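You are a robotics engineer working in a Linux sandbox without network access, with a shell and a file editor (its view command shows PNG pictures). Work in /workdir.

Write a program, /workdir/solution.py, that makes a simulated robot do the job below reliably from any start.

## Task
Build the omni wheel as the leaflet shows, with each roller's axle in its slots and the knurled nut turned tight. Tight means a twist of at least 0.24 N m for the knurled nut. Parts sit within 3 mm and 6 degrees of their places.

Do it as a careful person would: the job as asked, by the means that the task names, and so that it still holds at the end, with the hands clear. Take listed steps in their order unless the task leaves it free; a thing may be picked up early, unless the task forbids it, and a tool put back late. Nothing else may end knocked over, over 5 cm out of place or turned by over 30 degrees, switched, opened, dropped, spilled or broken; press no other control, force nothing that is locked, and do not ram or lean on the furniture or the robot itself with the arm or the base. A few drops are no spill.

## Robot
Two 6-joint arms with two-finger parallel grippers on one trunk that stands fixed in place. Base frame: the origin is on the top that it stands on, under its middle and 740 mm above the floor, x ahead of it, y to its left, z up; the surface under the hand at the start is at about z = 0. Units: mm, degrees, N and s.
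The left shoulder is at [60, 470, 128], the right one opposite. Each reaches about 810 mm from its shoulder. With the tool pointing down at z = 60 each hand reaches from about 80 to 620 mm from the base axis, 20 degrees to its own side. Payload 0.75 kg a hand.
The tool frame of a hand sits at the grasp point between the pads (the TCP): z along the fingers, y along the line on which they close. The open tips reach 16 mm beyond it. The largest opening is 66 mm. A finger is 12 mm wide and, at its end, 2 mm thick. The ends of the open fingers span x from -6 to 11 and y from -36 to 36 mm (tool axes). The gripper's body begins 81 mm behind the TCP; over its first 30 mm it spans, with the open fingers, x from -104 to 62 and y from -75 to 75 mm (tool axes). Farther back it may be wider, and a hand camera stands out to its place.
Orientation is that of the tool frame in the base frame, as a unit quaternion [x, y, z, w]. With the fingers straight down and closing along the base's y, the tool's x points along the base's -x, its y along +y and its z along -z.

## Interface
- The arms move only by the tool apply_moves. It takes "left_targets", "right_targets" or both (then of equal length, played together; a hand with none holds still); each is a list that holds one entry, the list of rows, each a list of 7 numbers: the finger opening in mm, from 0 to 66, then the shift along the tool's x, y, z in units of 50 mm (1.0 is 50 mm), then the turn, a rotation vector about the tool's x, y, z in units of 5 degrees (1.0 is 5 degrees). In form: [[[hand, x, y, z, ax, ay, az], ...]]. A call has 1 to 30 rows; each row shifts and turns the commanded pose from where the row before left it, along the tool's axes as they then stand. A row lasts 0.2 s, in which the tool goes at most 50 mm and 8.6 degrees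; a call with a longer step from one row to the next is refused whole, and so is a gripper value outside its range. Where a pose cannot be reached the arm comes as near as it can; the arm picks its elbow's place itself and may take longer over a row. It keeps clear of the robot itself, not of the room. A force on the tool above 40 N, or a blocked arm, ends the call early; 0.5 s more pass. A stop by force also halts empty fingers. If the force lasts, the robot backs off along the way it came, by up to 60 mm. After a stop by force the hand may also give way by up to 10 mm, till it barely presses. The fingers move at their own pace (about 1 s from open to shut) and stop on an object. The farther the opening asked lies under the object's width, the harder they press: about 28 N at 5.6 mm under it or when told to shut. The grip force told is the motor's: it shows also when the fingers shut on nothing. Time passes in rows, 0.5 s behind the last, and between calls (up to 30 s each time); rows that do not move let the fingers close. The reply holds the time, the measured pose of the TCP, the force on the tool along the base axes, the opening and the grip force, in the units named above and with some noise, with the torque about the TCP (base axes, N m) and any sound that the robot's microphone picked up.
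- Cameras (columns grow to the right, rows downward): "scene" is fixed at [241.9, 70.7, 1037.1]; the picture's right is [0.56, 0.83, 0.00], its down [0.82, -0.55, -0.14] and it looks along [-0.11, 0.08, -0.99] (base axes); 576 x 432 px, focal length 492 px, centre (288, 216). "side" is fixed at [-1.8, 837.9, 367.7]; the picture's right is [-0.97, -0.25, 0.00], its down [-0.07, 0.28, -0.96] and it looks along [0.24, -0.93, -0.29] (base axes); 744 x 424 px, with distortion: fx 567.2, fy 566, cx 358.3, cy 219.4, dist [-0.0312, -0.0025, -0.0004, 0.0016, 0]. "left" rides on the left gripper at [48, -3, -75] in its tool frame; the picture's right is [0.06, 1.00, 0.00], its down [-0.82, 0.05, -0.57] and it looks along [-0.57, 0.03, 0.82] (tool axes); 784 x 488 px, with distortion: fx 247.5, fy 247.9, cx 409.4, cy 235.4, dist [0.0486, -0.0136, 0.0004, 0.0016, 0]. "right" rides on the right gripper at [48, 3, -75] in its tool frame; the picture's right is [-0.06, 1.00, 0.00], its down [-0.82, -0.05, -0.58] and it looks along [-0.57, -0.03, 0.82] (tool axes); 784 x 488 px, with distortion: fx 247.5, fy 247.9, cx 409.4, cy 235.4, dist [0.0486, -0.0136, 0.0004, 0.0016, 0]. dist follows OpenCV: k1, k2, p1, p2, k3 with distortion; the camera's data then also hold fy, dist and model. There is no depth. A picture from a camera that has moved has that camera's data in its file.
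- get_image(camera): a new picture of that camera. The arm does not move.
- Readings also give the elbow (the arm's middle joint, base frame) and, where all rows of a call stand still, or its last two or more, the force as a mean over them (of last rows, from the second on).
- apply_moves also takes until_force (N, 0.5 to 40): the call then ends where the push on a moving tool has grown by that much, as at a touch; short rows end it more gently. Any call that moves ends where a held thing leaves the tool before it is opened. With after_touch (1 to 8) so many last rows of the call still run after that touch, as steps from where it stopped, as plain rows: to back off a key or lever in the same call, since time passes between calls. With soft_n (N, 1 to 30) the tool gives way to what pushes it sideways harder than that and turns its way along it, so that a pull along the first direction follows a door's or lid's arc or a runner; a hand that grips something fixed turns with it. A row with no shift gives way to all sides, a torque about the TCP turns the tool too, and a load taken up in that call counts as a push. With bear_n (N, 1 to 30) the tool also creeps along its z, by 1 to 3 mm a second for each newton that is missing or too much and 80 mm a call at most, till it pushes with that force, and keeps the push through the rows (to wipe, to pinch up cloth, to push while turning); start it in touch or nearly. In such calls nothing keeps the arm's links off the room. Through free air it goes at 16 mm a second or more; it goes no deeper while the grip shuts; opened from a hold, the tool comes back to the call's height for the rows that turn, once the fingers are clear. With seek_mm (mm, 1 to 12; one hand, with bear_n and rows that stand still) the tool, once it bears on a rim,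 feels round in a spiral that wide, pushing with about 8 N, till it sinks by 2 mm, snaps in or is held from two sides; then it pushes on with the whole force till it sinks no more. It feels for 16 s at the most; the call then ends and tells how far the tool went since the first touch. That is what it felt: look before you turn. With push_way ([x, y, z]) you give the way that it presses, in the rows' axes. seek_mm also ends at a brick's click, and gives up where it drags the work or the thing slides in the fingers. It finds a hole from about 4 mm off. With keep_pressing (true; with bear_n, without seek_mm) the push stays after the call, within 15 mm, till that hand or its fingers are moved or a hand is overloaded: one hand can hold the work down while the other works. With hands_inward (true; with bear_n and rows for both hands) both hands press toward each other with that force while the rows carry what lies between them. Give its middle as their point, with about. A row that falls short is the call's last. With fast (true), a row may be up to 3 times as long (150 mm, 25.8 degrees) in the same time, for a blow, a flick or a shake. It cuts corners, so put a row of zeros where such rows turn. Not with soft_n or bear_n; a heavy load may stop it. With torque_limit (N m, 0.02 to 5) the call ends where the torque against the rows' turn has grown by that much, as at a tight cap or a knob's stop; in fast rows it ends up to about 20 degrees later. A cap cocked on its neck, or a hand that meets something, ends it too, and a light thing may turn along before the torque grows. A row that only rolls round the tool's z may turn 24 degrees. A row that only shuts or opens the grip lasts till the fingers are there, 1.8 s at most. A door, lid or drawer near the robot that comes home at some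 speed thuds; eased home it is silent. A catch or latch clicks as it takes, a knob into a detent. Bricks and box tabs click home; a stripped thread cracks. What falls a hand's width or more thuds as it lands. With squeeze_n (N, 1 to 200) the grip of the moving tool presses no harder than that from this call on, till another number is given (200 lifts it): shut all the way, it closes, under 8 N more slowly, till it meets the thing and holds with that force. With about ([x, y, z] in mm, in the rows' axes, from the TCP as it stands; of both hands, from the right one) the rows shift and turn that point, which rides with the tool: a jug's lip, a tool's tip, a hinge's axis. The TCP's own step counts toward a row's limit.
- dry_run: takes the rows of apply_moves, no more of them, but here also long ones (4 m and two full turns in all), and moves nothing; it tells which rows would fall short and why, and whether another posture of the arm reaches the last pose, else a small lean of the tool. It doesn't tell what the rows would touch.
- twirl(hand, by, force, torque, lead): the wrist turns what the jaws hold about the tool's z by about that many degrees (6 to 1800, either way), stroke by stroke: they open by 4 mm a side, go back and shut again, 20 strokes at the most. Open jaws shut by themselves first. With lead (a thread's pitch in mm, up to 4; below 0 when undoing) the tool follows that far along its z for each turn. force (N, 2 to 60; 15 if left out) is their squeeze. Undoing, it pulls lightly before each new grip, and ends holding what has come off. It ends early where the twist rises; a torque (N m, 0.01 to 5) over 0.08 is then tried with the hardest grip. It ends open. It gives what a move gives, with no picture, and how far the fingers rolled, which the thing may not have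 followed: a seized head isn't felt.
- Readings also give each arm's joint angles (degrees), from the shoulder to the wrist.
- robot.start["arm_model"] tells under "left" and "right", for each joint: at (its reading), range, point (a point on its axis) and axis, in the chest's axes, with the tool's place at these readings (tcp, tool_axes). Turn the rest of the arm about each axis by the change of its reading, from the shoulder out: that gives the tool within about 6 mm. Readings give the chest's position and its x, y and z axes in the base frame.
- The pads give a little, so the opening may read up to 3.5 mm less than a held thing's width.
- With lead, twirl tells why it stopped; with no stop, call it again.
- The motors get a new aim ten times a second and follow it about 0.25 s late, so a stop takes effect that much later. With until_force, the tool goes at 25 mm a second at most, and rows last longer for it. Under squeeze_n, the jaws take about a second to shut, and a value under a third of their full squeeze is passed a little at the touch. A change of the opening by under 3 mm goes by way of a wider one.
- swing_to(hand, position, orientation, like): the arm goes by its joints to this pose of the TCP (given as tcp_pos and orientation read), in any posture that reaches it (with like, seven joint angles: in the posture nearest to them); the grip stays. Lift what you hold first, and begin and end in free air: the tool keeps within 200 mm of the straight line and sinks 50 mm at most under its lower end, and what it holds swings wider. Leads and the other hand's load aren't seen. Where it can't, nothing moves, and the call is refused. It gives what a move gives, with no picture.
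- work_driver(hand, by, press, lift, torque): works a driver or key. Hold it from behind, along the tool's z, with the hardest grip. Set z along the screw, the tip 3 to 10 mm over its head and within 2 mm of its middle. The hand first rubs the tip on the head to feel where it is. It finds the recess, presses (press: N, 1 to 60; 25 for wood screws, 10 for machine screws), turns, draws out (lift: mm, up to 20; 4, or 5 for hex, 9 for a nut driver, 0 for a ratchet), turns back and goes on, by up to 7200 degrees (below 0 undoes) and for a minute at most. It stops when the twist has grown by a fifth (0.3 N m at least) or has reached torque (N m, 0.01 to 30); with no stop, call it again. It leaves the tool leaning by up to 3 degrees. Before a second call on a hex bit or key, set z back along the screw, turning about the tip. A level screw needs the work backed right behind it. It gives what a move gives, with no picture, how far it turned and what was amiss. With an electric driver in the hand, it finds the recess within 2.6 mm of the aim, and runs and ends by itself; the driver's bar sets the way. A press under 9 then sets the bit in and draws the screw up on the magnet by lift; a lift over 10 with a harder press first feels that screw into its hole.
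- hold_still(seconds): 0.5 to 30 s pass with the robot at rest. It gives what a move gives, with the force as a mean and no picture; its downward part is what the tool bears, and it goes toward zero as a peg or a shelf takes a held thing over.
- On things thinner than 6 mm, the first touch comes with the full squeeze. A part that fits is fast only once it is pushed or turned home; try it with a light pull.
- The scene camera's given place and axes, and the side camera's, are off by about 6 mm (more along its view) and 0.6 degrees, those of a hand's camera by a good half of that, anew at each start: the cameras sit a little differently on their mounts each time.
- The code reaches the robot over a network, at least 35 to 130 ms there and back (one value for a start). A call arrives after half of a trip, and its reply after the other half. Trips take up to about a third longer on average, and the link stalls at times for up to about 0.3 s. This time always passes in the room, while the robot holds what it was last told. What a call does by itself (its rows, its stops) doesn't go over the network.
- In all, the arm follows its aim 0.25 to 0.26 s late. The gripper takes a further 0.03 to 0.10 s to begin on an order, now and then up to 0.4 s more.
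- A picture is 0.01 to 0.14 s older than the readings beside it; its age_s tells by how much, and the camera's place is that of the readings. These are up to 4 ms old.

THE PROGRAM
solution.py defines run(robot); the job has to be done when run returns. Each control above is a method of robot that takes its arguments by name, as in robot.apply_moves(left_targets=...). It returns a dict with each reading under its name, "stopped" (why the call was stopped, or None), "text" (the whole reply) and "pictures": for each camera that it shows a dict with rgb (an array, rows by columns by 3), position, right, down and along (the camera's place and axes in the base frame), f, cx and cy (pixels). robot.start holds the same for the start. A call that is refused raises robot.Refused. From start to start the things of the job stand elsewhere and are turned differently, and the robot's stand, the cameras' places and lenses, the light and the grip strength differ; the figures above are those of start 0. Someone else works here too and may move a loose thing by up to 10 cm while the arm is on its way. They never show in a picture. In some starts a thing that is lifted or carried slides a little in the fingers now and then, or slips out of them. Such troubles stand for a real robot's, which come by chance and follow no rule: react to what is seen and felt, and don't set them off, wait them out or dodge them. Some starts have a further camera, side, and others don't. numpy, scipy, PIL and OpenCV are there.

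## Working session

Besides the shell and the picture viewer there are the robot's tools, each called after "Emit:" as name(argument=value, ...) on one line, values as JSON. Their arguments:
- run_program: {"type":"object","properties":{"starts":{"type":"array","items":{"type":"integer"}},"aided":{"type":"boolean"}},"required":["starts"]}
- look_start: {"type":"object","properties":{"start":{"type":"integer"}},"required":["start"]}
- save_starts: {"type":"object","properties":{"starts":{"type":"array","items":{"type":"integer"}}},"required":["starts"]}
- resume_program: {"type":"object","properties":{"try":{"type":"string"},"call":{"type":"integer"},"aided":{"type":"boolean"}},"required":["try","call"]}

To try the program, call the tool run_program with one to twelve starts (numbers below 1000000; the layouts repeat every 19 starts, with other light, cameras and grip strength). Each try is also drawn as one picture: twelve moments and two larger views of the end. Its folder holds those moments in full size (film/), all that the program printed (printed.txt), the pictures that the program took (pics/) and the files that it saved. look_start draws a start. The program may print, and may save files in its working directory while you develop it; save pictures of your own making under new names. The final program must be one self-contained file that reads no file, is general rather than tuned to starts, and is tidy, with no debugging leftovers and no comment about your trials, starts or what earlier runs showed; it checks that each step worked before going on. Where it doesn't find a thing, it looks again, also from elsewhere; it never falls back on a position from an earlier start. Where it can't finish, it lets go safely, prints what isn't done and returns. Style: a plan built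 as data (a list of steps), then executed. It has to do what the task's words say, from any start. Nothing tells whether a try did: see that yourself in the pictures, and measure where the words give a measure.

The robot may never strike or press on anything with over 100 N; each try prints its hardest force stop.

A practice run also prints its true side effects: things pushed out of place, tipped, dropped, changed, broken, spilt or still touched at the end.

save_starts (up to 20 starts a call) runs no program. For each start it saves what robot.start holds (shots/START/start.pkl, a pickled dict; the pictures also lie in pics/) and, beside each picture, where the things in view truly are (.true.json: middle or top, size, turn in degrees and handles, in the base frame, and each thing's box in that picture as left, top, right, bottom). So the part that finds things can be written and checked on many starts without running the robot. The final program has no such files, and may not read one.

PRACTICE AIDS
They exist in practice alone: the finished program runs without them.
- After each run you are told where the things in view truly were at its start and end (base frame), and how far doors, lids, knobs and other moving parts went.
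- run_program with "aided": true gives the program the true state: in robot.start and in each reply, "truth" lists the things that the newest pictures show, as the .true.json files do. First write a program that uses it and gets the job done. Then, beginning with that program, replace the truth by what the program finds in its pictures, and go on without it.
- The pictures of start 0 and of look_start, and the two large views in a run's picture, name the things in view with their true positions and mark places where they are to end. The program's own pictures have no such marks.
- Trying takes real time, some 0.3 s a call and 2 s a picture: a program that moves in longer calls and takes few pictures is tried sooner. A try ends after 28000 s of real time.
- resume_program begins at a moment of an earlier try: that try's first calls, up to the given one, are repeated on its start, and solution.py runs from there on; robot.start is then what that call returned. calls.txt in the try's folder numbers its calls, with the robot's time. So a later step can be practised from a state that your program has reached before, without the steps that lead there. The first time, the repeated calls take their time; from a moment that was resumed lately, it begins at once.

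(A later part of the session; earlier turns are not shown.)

```bash
cd /workdir && wc -l src/*.py && cat src/a_geometry.py
```

```text
  157 src/a_geometry.py
  300 src/b_vision.py
  139 src/c_search.py
  162 src/d_room.py
  263 src/e_arm.py
  318 src/f_bench.py
  426 src/g_job.py
   36 src/h_plan.py
 1801 total
"""Builds the omni wheel of the leaflet: lower hub, six rollers, upper hub, knurled nut.

The arms' readings are some millimetres and degrees off, so every part is placed by sight:
shape models are fitted to the hand cameras' pictures, which gives each part's pose relative
to the fingers.  Lengths are in mm, angles in degrees, poses are 4 x 4 matrices.
"""
import itertools
import math
from collections import Counter, namedtuple
from contextlib import contextmanager, suppress

import cv2
import numpy as np
from scipy.optimize import least_squares
from scipy.spatial.transform import Rotation

# ---------------------------------------------------------------------------- poses

UP = np.array([0.0, 0.0, 1.0])
DOWN = np.diag([-1.0, 1.0, -1.0])


def rx(deg):
    c, s = math.cos(math.radians(deg)), math.sin(math.radians(deg))
    return np.array([[1, 0, 0], [0, c, -s], [0, s, c]])


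def ry(deg):
    c, s = math.cos(math.radians(deg)), math.sin(math.radians(deg))
    return np.array([[c, 0, s], [0, 1, 0], [-s, 0, c]])


def rz(deg):
    c, s = math.cos(math.radians(deg)), math.sin(math.radians(deg))
    return np.array([[c, -s, 0], [s, c, 0], [0, 0, 1]])


def pose(turn=None, place=(0, 0, 0)):
    T = np.eye(4)
    if turn is not None:
        T[:3, :3] = turn
    T[:3, 3] = place
    return T


def shift(x=0.0, y=0.0, z=0.0):
    return pose(None, (x, y, z))


def inv(T):
    return pose(T[:3, :3].T, -T[:3, :3].T @ T[:3, 3])


def carry(T, points):
    return np.asarray(points) @ T[:3, :3].T + T[:3, 3]


def from_six(v):
    """Pose from a shift and a rotation vector."""
    return pose(Rotation.from_rotvec(v[3:6], degrees=True).as_matrix(), v[:3])


def to_six(T):
    return np.r_[T[:3, 3], Rotation.from_matrix(T[:3, :3]).as_rotvec(degrees=True)]


def norm(v):
    return float(np.linalg.norm(v))


def wrap(deg, period=360.0):
    return (deg + period / 2) % period - period / 2


def heading(T):
    return math.degrees(math.atan2(T[1, 0], T[0, 0]))


def tilt(T):
    return math.degrees(math.acos(min(1.0, abs(T[2, 2]))))


def flat(T, z=0.0):
    """The pose laid level at height z."""
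    return pose(rz(heading(T)), (T[0, 3], T[1, 3], z))


def apart(A, B):
    """Distance between two poses as seen from above."""
    return norm(A[:2, 3] - B[:2, 3])


def turn_between(A, B):
    return norm(to_six(inv(A) @ B)[3:])


def ramp(values, low, high):
    return np.clip((values - low) / (high - low), 0, 1).astype(np.float32)


# ---------------------------------------------------------------------------- kinematics

SIGN = {"left": -1.0, "right": 1.0}
UPPER_ARM, ELBOW_CRANK = math.hypot(60, 300), math.degrees(math.atan2(60, 300))
FOREARM, HAND = 300.0, 199.8
JOINT_LOW = np.array([-165.0, -100.0, 40.0, -70.0, 14.0, -160.0])
JOINT_HIGH = np.array([165.0, 66.0, 171.0, 70.0, 120.0, 160.0])


def shoulder(side):
    return np.array([60.0, -470.0 * SIGN[side], 128.0])


def forward(side, q):
    """Tool pose for six joint angles."""
    s = SIGN[side]
    swing = rz(s * q[0])
    elbow = shoulder(side) + swing @ ry(q[1] + ELBOW_CRANK)[:, 2] * UPPER_ARM
    fore = swing @ ry(q[1] + q[2])
    turn = fore @ rz(s * q[3]) @ ry(q[4]) @ rz(s * q[5])
    return pose(turn, elbow + fore[:, 2] * FOREARM + turn[:, 2] * HAND)


def inverse(side, T):
    """Joint angles (elbow up) for a tool pose; beyond reach the arm comes out stretched."""
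    s = SIGN[side]
    w = T[:3, 3] - T[:3, 2] * HAND - shoulder(side)
    swing = math.degrees(math.atan2(w[1], w[0]))
    c = float(np.clip((w @ w - UPPER_ARM ** 2 - FOREARM ** 2) / (2 * UPPER_ARM * FOREARM), -1, 1))
    bend = math.acos(c)
    lean = math.atan2(math.hypot(w[0], w[1]), w[2]) - math.atan2(FOREARM * math.sin(bend), UPPER_ARM + FOREARM * c)
    lift, elbow = math.degrees(lean) - ELBOW_CRANK, math.degrees(bend) + ELBOW_CRANK
    M = (rz(swing) @ ry(lift + elbow)).T @ T[:3, :3]
    wrist = np.degrees([s * math.atan2(M[1, 2], M[0, 2]), math.acos(np.clip(M[2, 2], -1, 1)),
                        s * math.atan2(M[2, 1], -M[2, 0])])
    return np.r_[s * swing, lift, elbow, wrist]


def reaches(side, T, spare=0.0):
    q = inverse(side, T)
    return bool((q > JOINT_LOW + spare).all() and (q < JOINT_HIGH - spare).all())


def to_polar(side, T):
    """A pose as swing and radius about the shoulder, height, two leans and the hand's roll."""
    x, y = T[:2, 3] - shoulder(side)[:2]
    swing = math.degrees(math.atan2(y, x))
    turn = Rotation.from_matrix((rz(swing) @ DOWN).T @ T[:3, :3]).as_euler("XYZ", degrees=True)
    return np.r_[swing, math.hypot(x, y), T[2, 3], turn]


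def from_polar(side, polar):
    swing, radius, z, a, b, roll = polar
    place = shoulder(side) * [1, 1, 0] + rz(swing) @ [radius, 0, z]
    return pose(rz(swing) @ DOWN @ rx(a) @ ry(b) @ rz(roll), place)
```

```bash
cd /workdir && cat src/b_vision.py src/c_search.py
```

```text
# ---------------------------------------------------------------------------- pictures

def sample(image, uv):
    uv = np.asarray(uv, np.float32)
    return cv2.remap(image, uv[..., 0], uv[..., 1], cv2.INTER_LINEAR, borderMode=cv2.BORDER_REPLICATE)


def disc(size):
    return cv2.getStructuringElement(cv2.MORPH_ELLIPSE, (size, size))


class Picture:
    """A picture with its lens, its camera's pose and a map for each colour of the job."""

    def __init__(self, data, camera=None):
        self.image = data["rgb"].astype(np.float32)
        self.size = np.array(self.image.shape[1::-1])
        self.focal = np.array([data["f"], data.get("fy", data["f"])])
        self.centre = np.array([data["cx"], data["cy"]])
        self.lens = np.array(data.get("dist", np.zeros(5)), float)
        if camera is None:
            axes = np.array([data["right"], data["down"], data["along"]]).T
            camera = pose(Rotation.from_matrix(axes).as_matrix(), data["position"])
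        self.camera = camera
        self.hidden = np.zeros(self.image.shape[:2], np.uint8)
        smooth = cv2.GaussianBlur(self.image, (0, 0), 0.7)
        pixels = smooth[::4, ::4].reshape(-1, 3)
        level = pixels.mean(1)
        grey = (level > 0.55 * np.percentile(level, 90)) & (np.ptp(pixels, axis=1) < 0.3 * level)
        balanced = smooth / np.median(pixels[grey] if grey.any() else pixels + 1, 0)
        red, green, blue = np.log(balanced + 0.05).transpose(2, 0, 1)
        light = balanced.max(2).astype(np.float32)
        colour = ramp(np.abs(blue - red), 0.2, 0.5)
        warm, yellow = ramp(red - blue, 0.25, 0.75), ramp((green - blue) / np.maximum(red - blue, 0.1), 0.62, 0.7)
        dark = ramp(light, 0.68, 0.48)
        self.maps = {"blue": ramp(blue - red, 0.08, 0.38), "orange": warm * (1 - yellow), "yellow": warm * yellow,
                     "black": dark * (1 - colour), "light": light,
                     "cream": ramp((red + green) / 2 - blue, 0.03, 0.09) * (1 - warm) * (1 - dark)}
        self.blackness = (-2.0 * np.log(light + 0.05) - colour).astype(np.float32)

    def pixel(self, points):
        """Pixels of points given in the camera's frame."""
        depth = np.maximum(points[..., 2], 1.0)
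        x, y = points[..., 0] / depth, points[..., 1] / depth
        r2 = x * x + y * y
        k1, k2, p1, p2, k3 = self.lens
        r = np.minimum(r2, 4.0)
        gain = 1 + r * (k1 + r * (k2 + r * k3))
        return np.stack([x * gain + 2 * p1 * x * y + p2 * (r2 + 2 * x * x),
                         y * gain + 2 * p2 * x * y + p1 * (r2 + 2 * y * y)], -1) * self.focal + self.centre

    def project(self, points):
        """Pixels of points in the room, and whether each lies in the picture."""
        local = carry(inv(self.camera), points)
        uv = self.pixel(local)
        return uv, (uv >= 0).all(-1) & (uv <= self.size - 1).all(-1) & (local[..., 2] > 5)

    def at(self, points, *names):
        """Whether a grid of points in the room is in free view, and these maps' values there."""
        uv, seen = self.project(points)
        seen &= sample(self.hidden, uv) == 0
        return [seen] + [sample(self.maps[name], uv) * seen for name in names]

    def hide(self, shape, T, margin=1):
        """Leaves out of all fits what the shape covers at the pose T."""
        self.hidden |= cv2.dilate(shape.mask(self, inv(self.camera) @ T), np.ones((2 * margin + 1,) * 2, np.uint8))


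# ---------------------------------------------------------------------------- shapes

class Loft:
    """A solid spanned by rings of equally many corners, each running counter-clockwise."""

    def __init__(self, rings):
        self.corners = V = np.asarray(rings, float)
        W = np.roll(V, -1, 1)
        self.normals = np.cross(W[1:] - V[:-1], V[1:] - W[:-1])
        self.middles = (V[1:] + V[:-1] + W[1:] + W[:-1]) / 4
        self.caps = [-np.cross(V[0], W[0]).sum(0), np.cross(V[-1], W[-1]).sum(0)]

    def moved(self, T):
        return Loft(carry(T, self.corners))

    def facing(self, eye):
        return np.einsum("ijk,ijk->ij", self.normals, eye - self.middles) > 0

    def rim(self, eye):
        """Both ends of the edges that part faces turned to the eye from faces turned away."""
        V, front = self.corners, self.facing(eye)
        count = V.shape[1]
        caps = [np.full(count, normal @ (eye - V[i, 0]) > 0) for normal, i in zip(self.caps, (0, -1))]
        bands = np.vstack([caps[0], front, caps[1]])
        i, j = np.nonzero(bands[1:] != bands[:-1])
        k, m = np.nonzero(front != np.roll(front, 1, 1))
        a, b = np.vstack([V[i, j], V[k + 1, m]]), np.vstack([V[i, (j + 1) % count], V[k, m]])
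        keep = np.r_[bands[1:][i, j], front[k, m]][:, None]
        return np.where(keep, a, b), np.where(keep, b, a)

    def paint(self, picture, T, mask):
        uv = np.round(np.clip(picture.pixel(carry(T, self.corners)), -3000, 3000) * 16).astype(np.int32)
        nxt = np.roll(uv, -1, 1)
        for quad in np.stack([uv[:-1], nxt[:-1], nxt[1:], uv[1:]], 2)[self.facing(inv(T)[:3, 3])]:
            cv2.fillConvexPoly(mask, quad, 1, cv2.LINE_8, 4)
        for cap in (uv[0], uv[-1]):
            cv2.fillPoly(mask, [cap], 1, cv2.LINE_8, 4)


def ring(xy, z):
    return np.c_[xy, np.full(len(xy), z)]


def prism(xy, low, high):
    return Loft([ring(xy, low), ring(xy, high)])


def circle(radius, count=36, start=0.0):
    angles = np.radians(start + np.arange(count) * 360.0 / count)
    return radius * np.c_[np.cos(angles), np.sin(angles)]


def oblong(x, y):
    return np.array([[-x, -y], [x, -y], [x, y], [-x, y]], float)


def star(half_gap):
    """Outline of a hub from one side of the gap that opens along +x."""
    half = np.array(half_gap, float)
    start = math.asin(half[-1, 1] / HUB_RADIUS)
    angles = np.linspace(start, math.pi / 3 - start, 6)
    sector = np.vstack([half[::-1] * [1, -1], half, HUB_RADIUS * np.c_[np.cos(angles), np.sin(angles)]])
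    return np.vstack([sector @ rz(60 * k)[:2, :2].T for k in range(6)])


class Shape:
    """The solids whose outline is fitted, further ones that only hide it, and its colour."""

    def __init__(self, colour, solids, others=()):
        self.colour, self.solids, self.others = colour, list(solids), list(others)

    def mask(self, picture, T):
        """Pixels covered by the shape at the pose T in the camera's frame."""
        mask = np.zeros(picture.size[::-1], np.uint8)
        for solid in self.solids + self.others:
            solid.paint(picture, T, mask)
        return mask


HUB_RADIUS, BOSS_RADIUS, NUT_RADIUS, NUT_HEIGHT, ROLLER_RADIUS, SLOT_RADIUS = 61.0, 22.0, 17.0, 15.0, 11.5, 52.0
# Heights in the built wheel: the axles, the undersides of the upper hub and of the nut, the bolt's end.
AXLE_HEIGHT, UPPER_SEAT, NUT_SEAT, BOLT_TOP = 12.0, 16.0, 36.0, 46.0
GAP = [(25.0, 8.52), (38.5, 15.83)]
SLOT = [(49.6, 15.83), (49.6, 22.7), (54.4, 22.7), (54.4, 15.83)]
ALONG_X = pose(np.array([[0.0, 0, 1], [1, 0, 0], [0, 1, 0]]))

LOWER_HUB = Shape("blue", [prism(star(GAP), 0, 10), prism(star(GAP + SLOT), 10, 14.6)],
                  [prism(circle(14, 6, 30), 14, 23), prism(circle(6.3, 16), 23, BOLT_TOP)])
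UPPER_HUB = Shape("orange", [prism(star(GAP), 0, 8.0), prism(circle(BOSS_RADIUS, 48), 8.0, 18.8)])
NUT = Shape("yellow", [Loft([ring(circle(NUT_RADIUS - bevel, 48), z)
                             for bevel, z in ((1, 0), (0, 1), (0, NUT_HEIGHT - 1), (1, NUT_HEIGHT))])])
ROLLER = Shape("black", [Loft([ring(circle(ROLLER_RADIUS - 1.8 * t * t, 40), 15 * t)
                               for t in np.linspace(-1, 1, 7)]).moved(ALONG_X)],
               [prism(circle(2.4, 12), -22, 22).moved(ALONG_X)])
HOLDER = Shape("cream", [prism(oblong(64, 66), 0, 5)], [prism(oblong(52, 54), 5, 21)])
SHEET = pose(np.array([[0.0, 0, -1], [-1, 0, 0], [0, 1, 0]]) @ rx(-28))
LEAFLET = Shape("cream", [prism(oblong(214, 153) + [0, 149], -2, 0).moved(SHEET)])
TIP = 16.0


def slot(k):
    """Where the k-th roller belongs, in the lower hub's frame."""
    return pose(rz(60 * k)) @ pose(rz(90), (SLOT_RADIUS, 0, AXLE_HEIGHT))


def with_rollers(shape, slots, z=0.0):
    """The shape, whose underside lies z above the lower hub's, as hidden by the rollers in these slots."""
    body = Loft([ring(circle(radius, 12), x) for x, radius in ((-16, 10.6), (0, 12.5), (16, 10.6))])
    seats = [shift(z=-z) @ slot(k) @ ALONG_X for k in slots]
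    return Shape(shape.colour, shape.solids, shape.others + [body.moved(T) for T in seats])


WHEEL = with_rollers(UPPER_HUB, range(6), UPPER_SEAT)


def fingers(opening):
    """The fingers in the tool's frame; only their ends have a true outline."""
    tip = TIP, [(-1.93, 0), (8, 0), (8, 1.67), (-1.93, 1.67)]
    middle = -20, [(-14.7, 3.46), (12, 3.46), (15.22, 17.24), (-6.7, 17.24)]
    root = -52, [(-28, 4), (17, 4), (22, 34), (-28, 34)]
    carriage = [(-36, 14), (21.5, 14), (21.5, 44), (-36, 44)]

    def lofts(*sections):
        return [Loft([ring((np.array(xy) + [0, opening / 2])[::side] * [1, side], z) for z, xy in sections])
                for side in (1, -1)]

    return Shape("black", lofts(middle, tip), lofts(root, middle) + lofts((-68, carriage), (-36, carriage)))


# ---------------------------------------------------------------------------- fitting shapes to pictures

def outline(picture, T, shape, spacing=2.5):
    """Points of the shape's visible outline, with their pixels and outward directions."""
    a, b = (np.vstack(part) for part in zip(*(solid.rim(inv(T)[:3, 3]) for solid in shape.solids)))
    length = np.linalg.norm(picture.pixel(carry(T, a)) - picture.pixel(carry(T, b)), axis=1)
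    ends = np.cumsum(np.minimum(length, 150.0))
    marks = np.arange(spacing / 2, ends[-1], spacing)
    edge = np.searchsorted(ends, marks)
    points = b[edge] + (a - b)[edge] * ((ends[edge] - marks) / np.minimum(length[edge], 150.0))[:, None]
    uv = picture.pixel(carry(T, points))
    along = picture.pixel(carry(T, points + 0.01 * (b - a)[edge])) - uv
    out = along[:, ::-1] * [-1, 1] / (np.linalg.norm(along, axis=1, keepdims=True) + 1e-12)

    def covered(mask, distance):
        at = np.clip(np.round(uv + distance * out).astype(int), 0, picture.size - 1)
        return mask[at[:, 1], at[:, 0]] > 0

    own = shape.mask(picture, T)
    keep = (uv > 4).all(1) & (uv < picture.size - 5).all(1) & ~covered(own, 1.8) & ~covered(own, 3.5)
    keep &= ~(covered(picture.hidden, -2.5) | covered(picture.hidden, 0) | covered(picture.hidden, 2.5))
    return points[keep], uv[keep], out[keep]


def find_edges(picture, colour, uv, out, reach):
    """How far along each direction the colour ends, and whether it was seen to end."""
    steps = np.arange(-reach - 3, reach + 3.01, 0.5)
    grid = uv[:, None] + steps[None, :, None] * out[:, None]
    across = (out[:, ::-1] * [-1, 1])[:, None]
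    rgb = sum(sample(picture.image, grid + k * across) for k in (-1, 0, 1)) / 3
    slope = np.pad(np.linalg.norm(rgb[:, 2:] - rgb[:, :-2], axis=2), ((0, 0), (1, 1)))
    inside = sample(picture.maps[colour], grid)
    level = sample(picture.blackness, grid) if colour == "black" else inside
    drop = np.pad(np.minimum(level[:, :-8] - level[:, 8:], 1) * (inside[:, :-8] > 0.45), ((0, 0), (4, 4)))
    peak = (slope >= np.roll(slope, 1, 1)) & (slope > np.roll(slope, -1, 1)) & (drop > 0.4)
    score = peak * drop * np.sqrt(np.minimum(slope, 25)) * np.exp(-0.5 * (steps / (0.8 * reach)) ** 2)
    rows, best = np.arange(len(uv)), score.argmax(1).clip(1, len(steps) - 2)
    before, top, after = (slope[rows, best + k] for k in (-1, 0, 1))
    return steps[best] + 0.25 * (before - after) / np.minimum(before - 2 * top + after, -1e-6), score[rows, best] > 0


class Fit:
    """A shape's pose in the room; how many outline points agree, what share they are, how sure the pose is."""

    def __init__(self, T, count=0, share=0.0, spread=None):
        self.pose, self.count, self.share = T, count, share
        self.spread = np.full(6, np.inf) if spread is None else spread

    def good(self, count, share):
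        return self.count >= count and self.share >= share


def fit_shape(picture, shape, guess, doubt, reaches=(10, 7, 4, 3, 2), prior=None):
    """Moves the shape from the guess till its outline lies on the picture's edges.

    doubt: how far the shape may lie from the prior (else the guess), along and about its own axes.
    """
    T = inv(picture.camera) @ guess
    anchor = inv(inv(picture.camera) @ (guess if prior is None else prior))
    stiffness = 1 / np.asarray(doubt, float) ** 2
    for reach in reaches:
        points, uv, out = outline(picture, T, shape)
        total = len(points)
        if total < 8:
            return Fit(guess)
        offset, seen = find_edges(picture, shape.colour, uv, out, reach)
        if seen.sum() < 8:
            return Fit(guess)
        points, edges, out = points[seen], (uv + out * offset[:, None])[seen], out[seen]
        noise = max(reach / 5, 0.4)
        for _ in range(4):
            uv = picture.pixel(carry(T, points))
            miss = ((edges - uv) * out).sum(1)
            J = np.stack([((picture.pixel(carry(T @ probe, points)) - uv) * out).sum(1) for probe in PROBES], 1) * 100
            weight = 1 / (noise * (1 + (miss / (1.5 * noise)) ** 2)) ** 2
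            H = J.T @ (J * weight[:, None]) + np.diag(stiffness)
            T = T @ from_six(np.linalg.solve(H, J.T @ (weight * miss) - stiffness * to_six(anchor @ T)))
    count = int((np.abs(miss) < 0.9).sum())
    return Fit(picture.camera @ T, count, count / total, np.sqrt(np.diag(np.linalg.inv(H))))


PROBES = [from_six(0.01 * axis) for axis in np.eye(6)]


def fit_near(picture, shape, guess, doubt, slack):
    """Fits an outline that lies within slack of the guess; from afar, height and tilt are taken as guessed."""
    distance = norm(picture.camera[:3, 3] - guess[:3, 3])
    if distance > 450:
        doubt = np.array(doubt) * [1, 1, 0, 0, 0, 1] + 0.01
    reach = float(np.clip(slack * picture.focal[0] / distance, 3, 14))
    return fit_shape(picture, shape, guess, doubt, np.round(np.geomspace(reach, 2, 2 + int(reach ** 0.5))))


def best_guess(picture, shape, guess, others):
    """Of the poses `others`, all near the guess, the one whose outline best parts the colour from the rest."""
    points, _, out = outline(picture, inv(picture.camera) @ guess, shape, 4.0)
    if not len(points):
        return guess
    uv = picture.project(np.stack([carry(T, points) for T in others]))[0]
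    colour = picture.maps[shape.colour]
    return others[int((sample(colour, uv - 2.5 * out) - sample(colour, uv + 2.5 * out)).sum(1).argmax())]


# ---------------------------------------------------------------------------- finding things

CELL = 2.0
TABLE_MIDDLE, TABLE_REACH = (260.0, 0.0), 460.0
# The leaflet's figures: place on the sheet, half width, half height, colour.
FIGURES = [(-136, 198, 54, 46, "blue"), (138, 207, 42, 36, "orange"), (-136, 42, 58, 30, "orange"),
           (0, 73, 60, 50, "orange"), (138, 66, 52, 52, "orange")]


def floor_grid(middle, reach, z, cell=CELL):
    span = np.arange(-int(reach / cell), int(reach / cell) + 1) * cell
    x, y = np.meshgrid(middle[0] + span, middle[1] + span)
    return np.stack([x, y, np.full_like(x, z)], -1)


def filled(corners, half, cell=CELL):
    """A polygon as a square mask with its origin in the middle."""
    mask = np.zeros((2 * half + 1,) * 2, np.uint8)
    return cv2.fillPoly(mask, [np.round((corners / cell + half) * 16).astype(np.int32)], 1, cv2.LINE_8, 4)


def match_outline(picture, colour, corners, z, yaws, middle, reach):
    """Level pose and score (1 at best) of the outline that fits the colour best within reach of middle."""
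    half = int(np.linalg.norm(corners, axis=1).max() / CELL) + 5
    floor = floor_grid(middle, reach + half * CELL, z)
    seen, top, black = picture.at(floor, colour, "black")
    rest = (1 - top) * (1 - 0.7 * black) * seen
    best = (None, -np.inf)
    for yaw in yaws:
        turned = (corners @ rz(yaw)[:2, :2].T).astype(np.float32)
        inner = filled(turned, half)
        outer = cv2.dilate(filled(cv2.convexHull(turned), half), disc(9)) > cv2.dilate(inner, disc(3))
        score = (cv2.matchTemplate(top - 0.5 * rest, inner.astype(np.float32), cv2.TM_CCORR)
                 - cv2.matchTemplate(top, outer.astype(np.float32), cv2.TM_CCORR)) / inner.sum()
        _, value, _, (i, j) = cv2.minMaxLoc(score)
        if value > best[1]:
            best = (pose(rz(yaw), floor[j + half, i + half] * [1, 1, 0]), value)
    return best


def find_hub(picture, shape, middle, reach, z=0.0):
    """Fit of a hub whose underside lies about z above the table."""
    top = z + shape.solids[0].corners[-1, 0, 2]
    guess, score = match_outline(picture, shape.colour, star(GAP), top, range(0, 60, 4), middle, reach)
    if score < 0.2:
        return None
    fit = fit_near(picture, shape, shift(z=z) @ guess, (15, 15, 15, 6, 6, 6), 9)
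    return fit if fit.good(30, 0.5) else None


def find_holder(picture, middle, reach):
    """Fit of the roller holder, with its x along the rails."""
    guess, score = match_outline(picture, "cream", oblong(65, 65), 5, range(0, 90, 5), middle, reach)
    if score < 0.3:
        return None
    seen, light = picture.at(carry(guess, floor_grid((0, 0), 48, 12, 1.0)), "light")
    across, along = (np.abs(np.diff(cv2.medianBlur(light, 3), axis=axis))[~np.diff(seen, axis=axis)].sum()
                     for axis in (0, 1))
    fit = fit_near(picture, HOLDER, guess @ pose(rz(0 if across > along else 90)), (6, 6, 3, 0.5, 0.5, 4), 7)
    return fit if fit.good(30, 0.45) else None


def lumps(mask, floor, least):
    """Middles of the mask's lumps that are at least so wide, widest first."""
    depth = cv2.GaussianBlur(cv2.distanceTransform(mask.astype(np.uint8), cv2.DIST_L2, 5), (0, 0), 1.5) * CELL
    places = []
    while depth.max() > least / 2 and len(places) < 40:
        j, i = np.unravel_index(depth.argmax(), depth.shape)
        places.append(floor[j, i])
        cv2.circle(depth, (int(i), int(j)), int(20 / CELL), 0, -1)
    return places


def wide_patches(mask, width):
    """The parts of a mask that span more than this width."""
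    _, labels, stats, _ = cv2.connectedComponentsWithStats(mask.astype(np.uint8))
    return (stats[:, 2:4].max(1) * CELL > width)[labels] & mask


def find_rollers(picture, middle, reach):
    """Fits of the rollers within reach of middle, best first."""
    floor = floor_grid(middle, reach + 30, 13.0)
    seen, light, black = picture.at(floor, "light", "black")
    light[~seen] = np.median(light[seen]) if seen.any() else 1.0
    dark = (light < 0.6 * cv2.morphologyEx(light, cv2.MORPH_CLOSE, disc(27))) & (black > 0.3)
    fits = [max((fit_near(picture, ROLLER, pose(rz(yaw), place), (8, 8, 4, 0.01, 4, 25), 5) for yaw in range(0, 180, 45)),
                key=lambda fit: fit.count) for place in lumps(dark & ~wide_patches(dark, 150), floor, 12)]
    kept = []
    for fit in sorted(fits, key=lambda fit: -fit.share):
        if fit.good(6, 0.5) and all(apart(fit.pose, other.pose) > 15 for other in kept):
            kept.append(fit)
    return kept


def find_nut(picture, middle, reach, z=0.0):
    """Fit of the nut, whose underside lies about z above the table."""
    floor = floor_grid(middle, reach + 60, z + NUT_HEIGHT / 2)
    yellow = picture.at(floor, "yellow")[1] > 0.4
    yellow = cv2.morphologyEx((yellow & ~wide_patches(yellow, 75)).astype(np.uint8), cv2.MORPH_CLOSE, disc(9))
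    fits = [fit_near(picture, NUT, shift(x, y, z), (10, 10, 8, 2, 2, 0.01), 6) for x, y, _ in lumps(yellow, floor, 16)]
    return max((fit for fit in fits if fit.good(8, 0.45)), key=lambda fit: fit.share, default=None)


def find_bin(picture):
    """Points along the edge of the table's area that the yellow bin may stand on."""
    reach = TABLE_REACH + 200
    floor = floor_grid(TABLE_MIDDLE, reach, 0.0)
    foot = picture.at(floor, "yellow")[1] > 0.4
    foot = cv2.morphologyEx(wide_patches(foot, 75).astype(np.uint8), cv2.MORPH_CLOSE, disc(25))
    seen, yellow, black = picture.at(floor_grid(TABLE_MIDDLE, reach, 60.0), "yellow", "black")
    area = cv2.morphologyEx(foot & (~seen | (yellow + black > 0.4)), cv2.MORPH_OPEN, disc(7))
    edges = cv2.findContours(area, cv2.RETR_EXTERNAL, cv2.CHAIN_APPROX_NONE)[0]
    return [floor[j, i, :2] for edge in edges for i, j in edge[::9, 0]]


def find_leaflet(picture):
    """Pose of the middle of the leaflet's foot, from the colours of its figures."""
    marks = []
    for u, v, wide, high, colour in FIGURES:
        marks += [(u + x * wide, v + y * high, colour) for radius in (0.35, 0.85) for x, y in circle(radius, 9)]
        marks += [(u + x * (wide + 10), v + y * (high + 10), "paper") for x, y in circle(1, 12)]
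    points = carry(SHEET, [(u, v, 0) for u, v, _ in marks])
    inked = {name: cv2.GaussianBlur(picture.maps[name], (0, 0), 2.0) for name in ("blue", "orange")}
    inked["paper"] = -(inked["blue"] + inked["orange"])
    names = np.array([name for _, _, name in marks])

    def best_around(x, y, yaw, spans, steps):
        best = (-np.inf,)
        places = floor_grid((x, y), spans[0], 0.0, steps[0]).reshape(-1, 1, 3)
        for turn in yaw + np.arange(-spans[1], spans[1] + 0.1, steps[1]):
            uv, seen = picture.project(places + points @ rz(turn).T)
            score = sum((sample(ink, uv[:, names == name]) * seen[:, names == name]).sum(1) for name, ink in inked.items())
            best = max(best, (score.max(), *places[score.argmax(), 0, :2], turn))
        return best

    score, x, y, yaw = best_around(*best_around(450, 0, 0, (250, 24), (10, 6))[1:], (12, 6), (2, 1.5))
    return pose(rz(yaw), (x, y, 0)) if score > 22 else None
```

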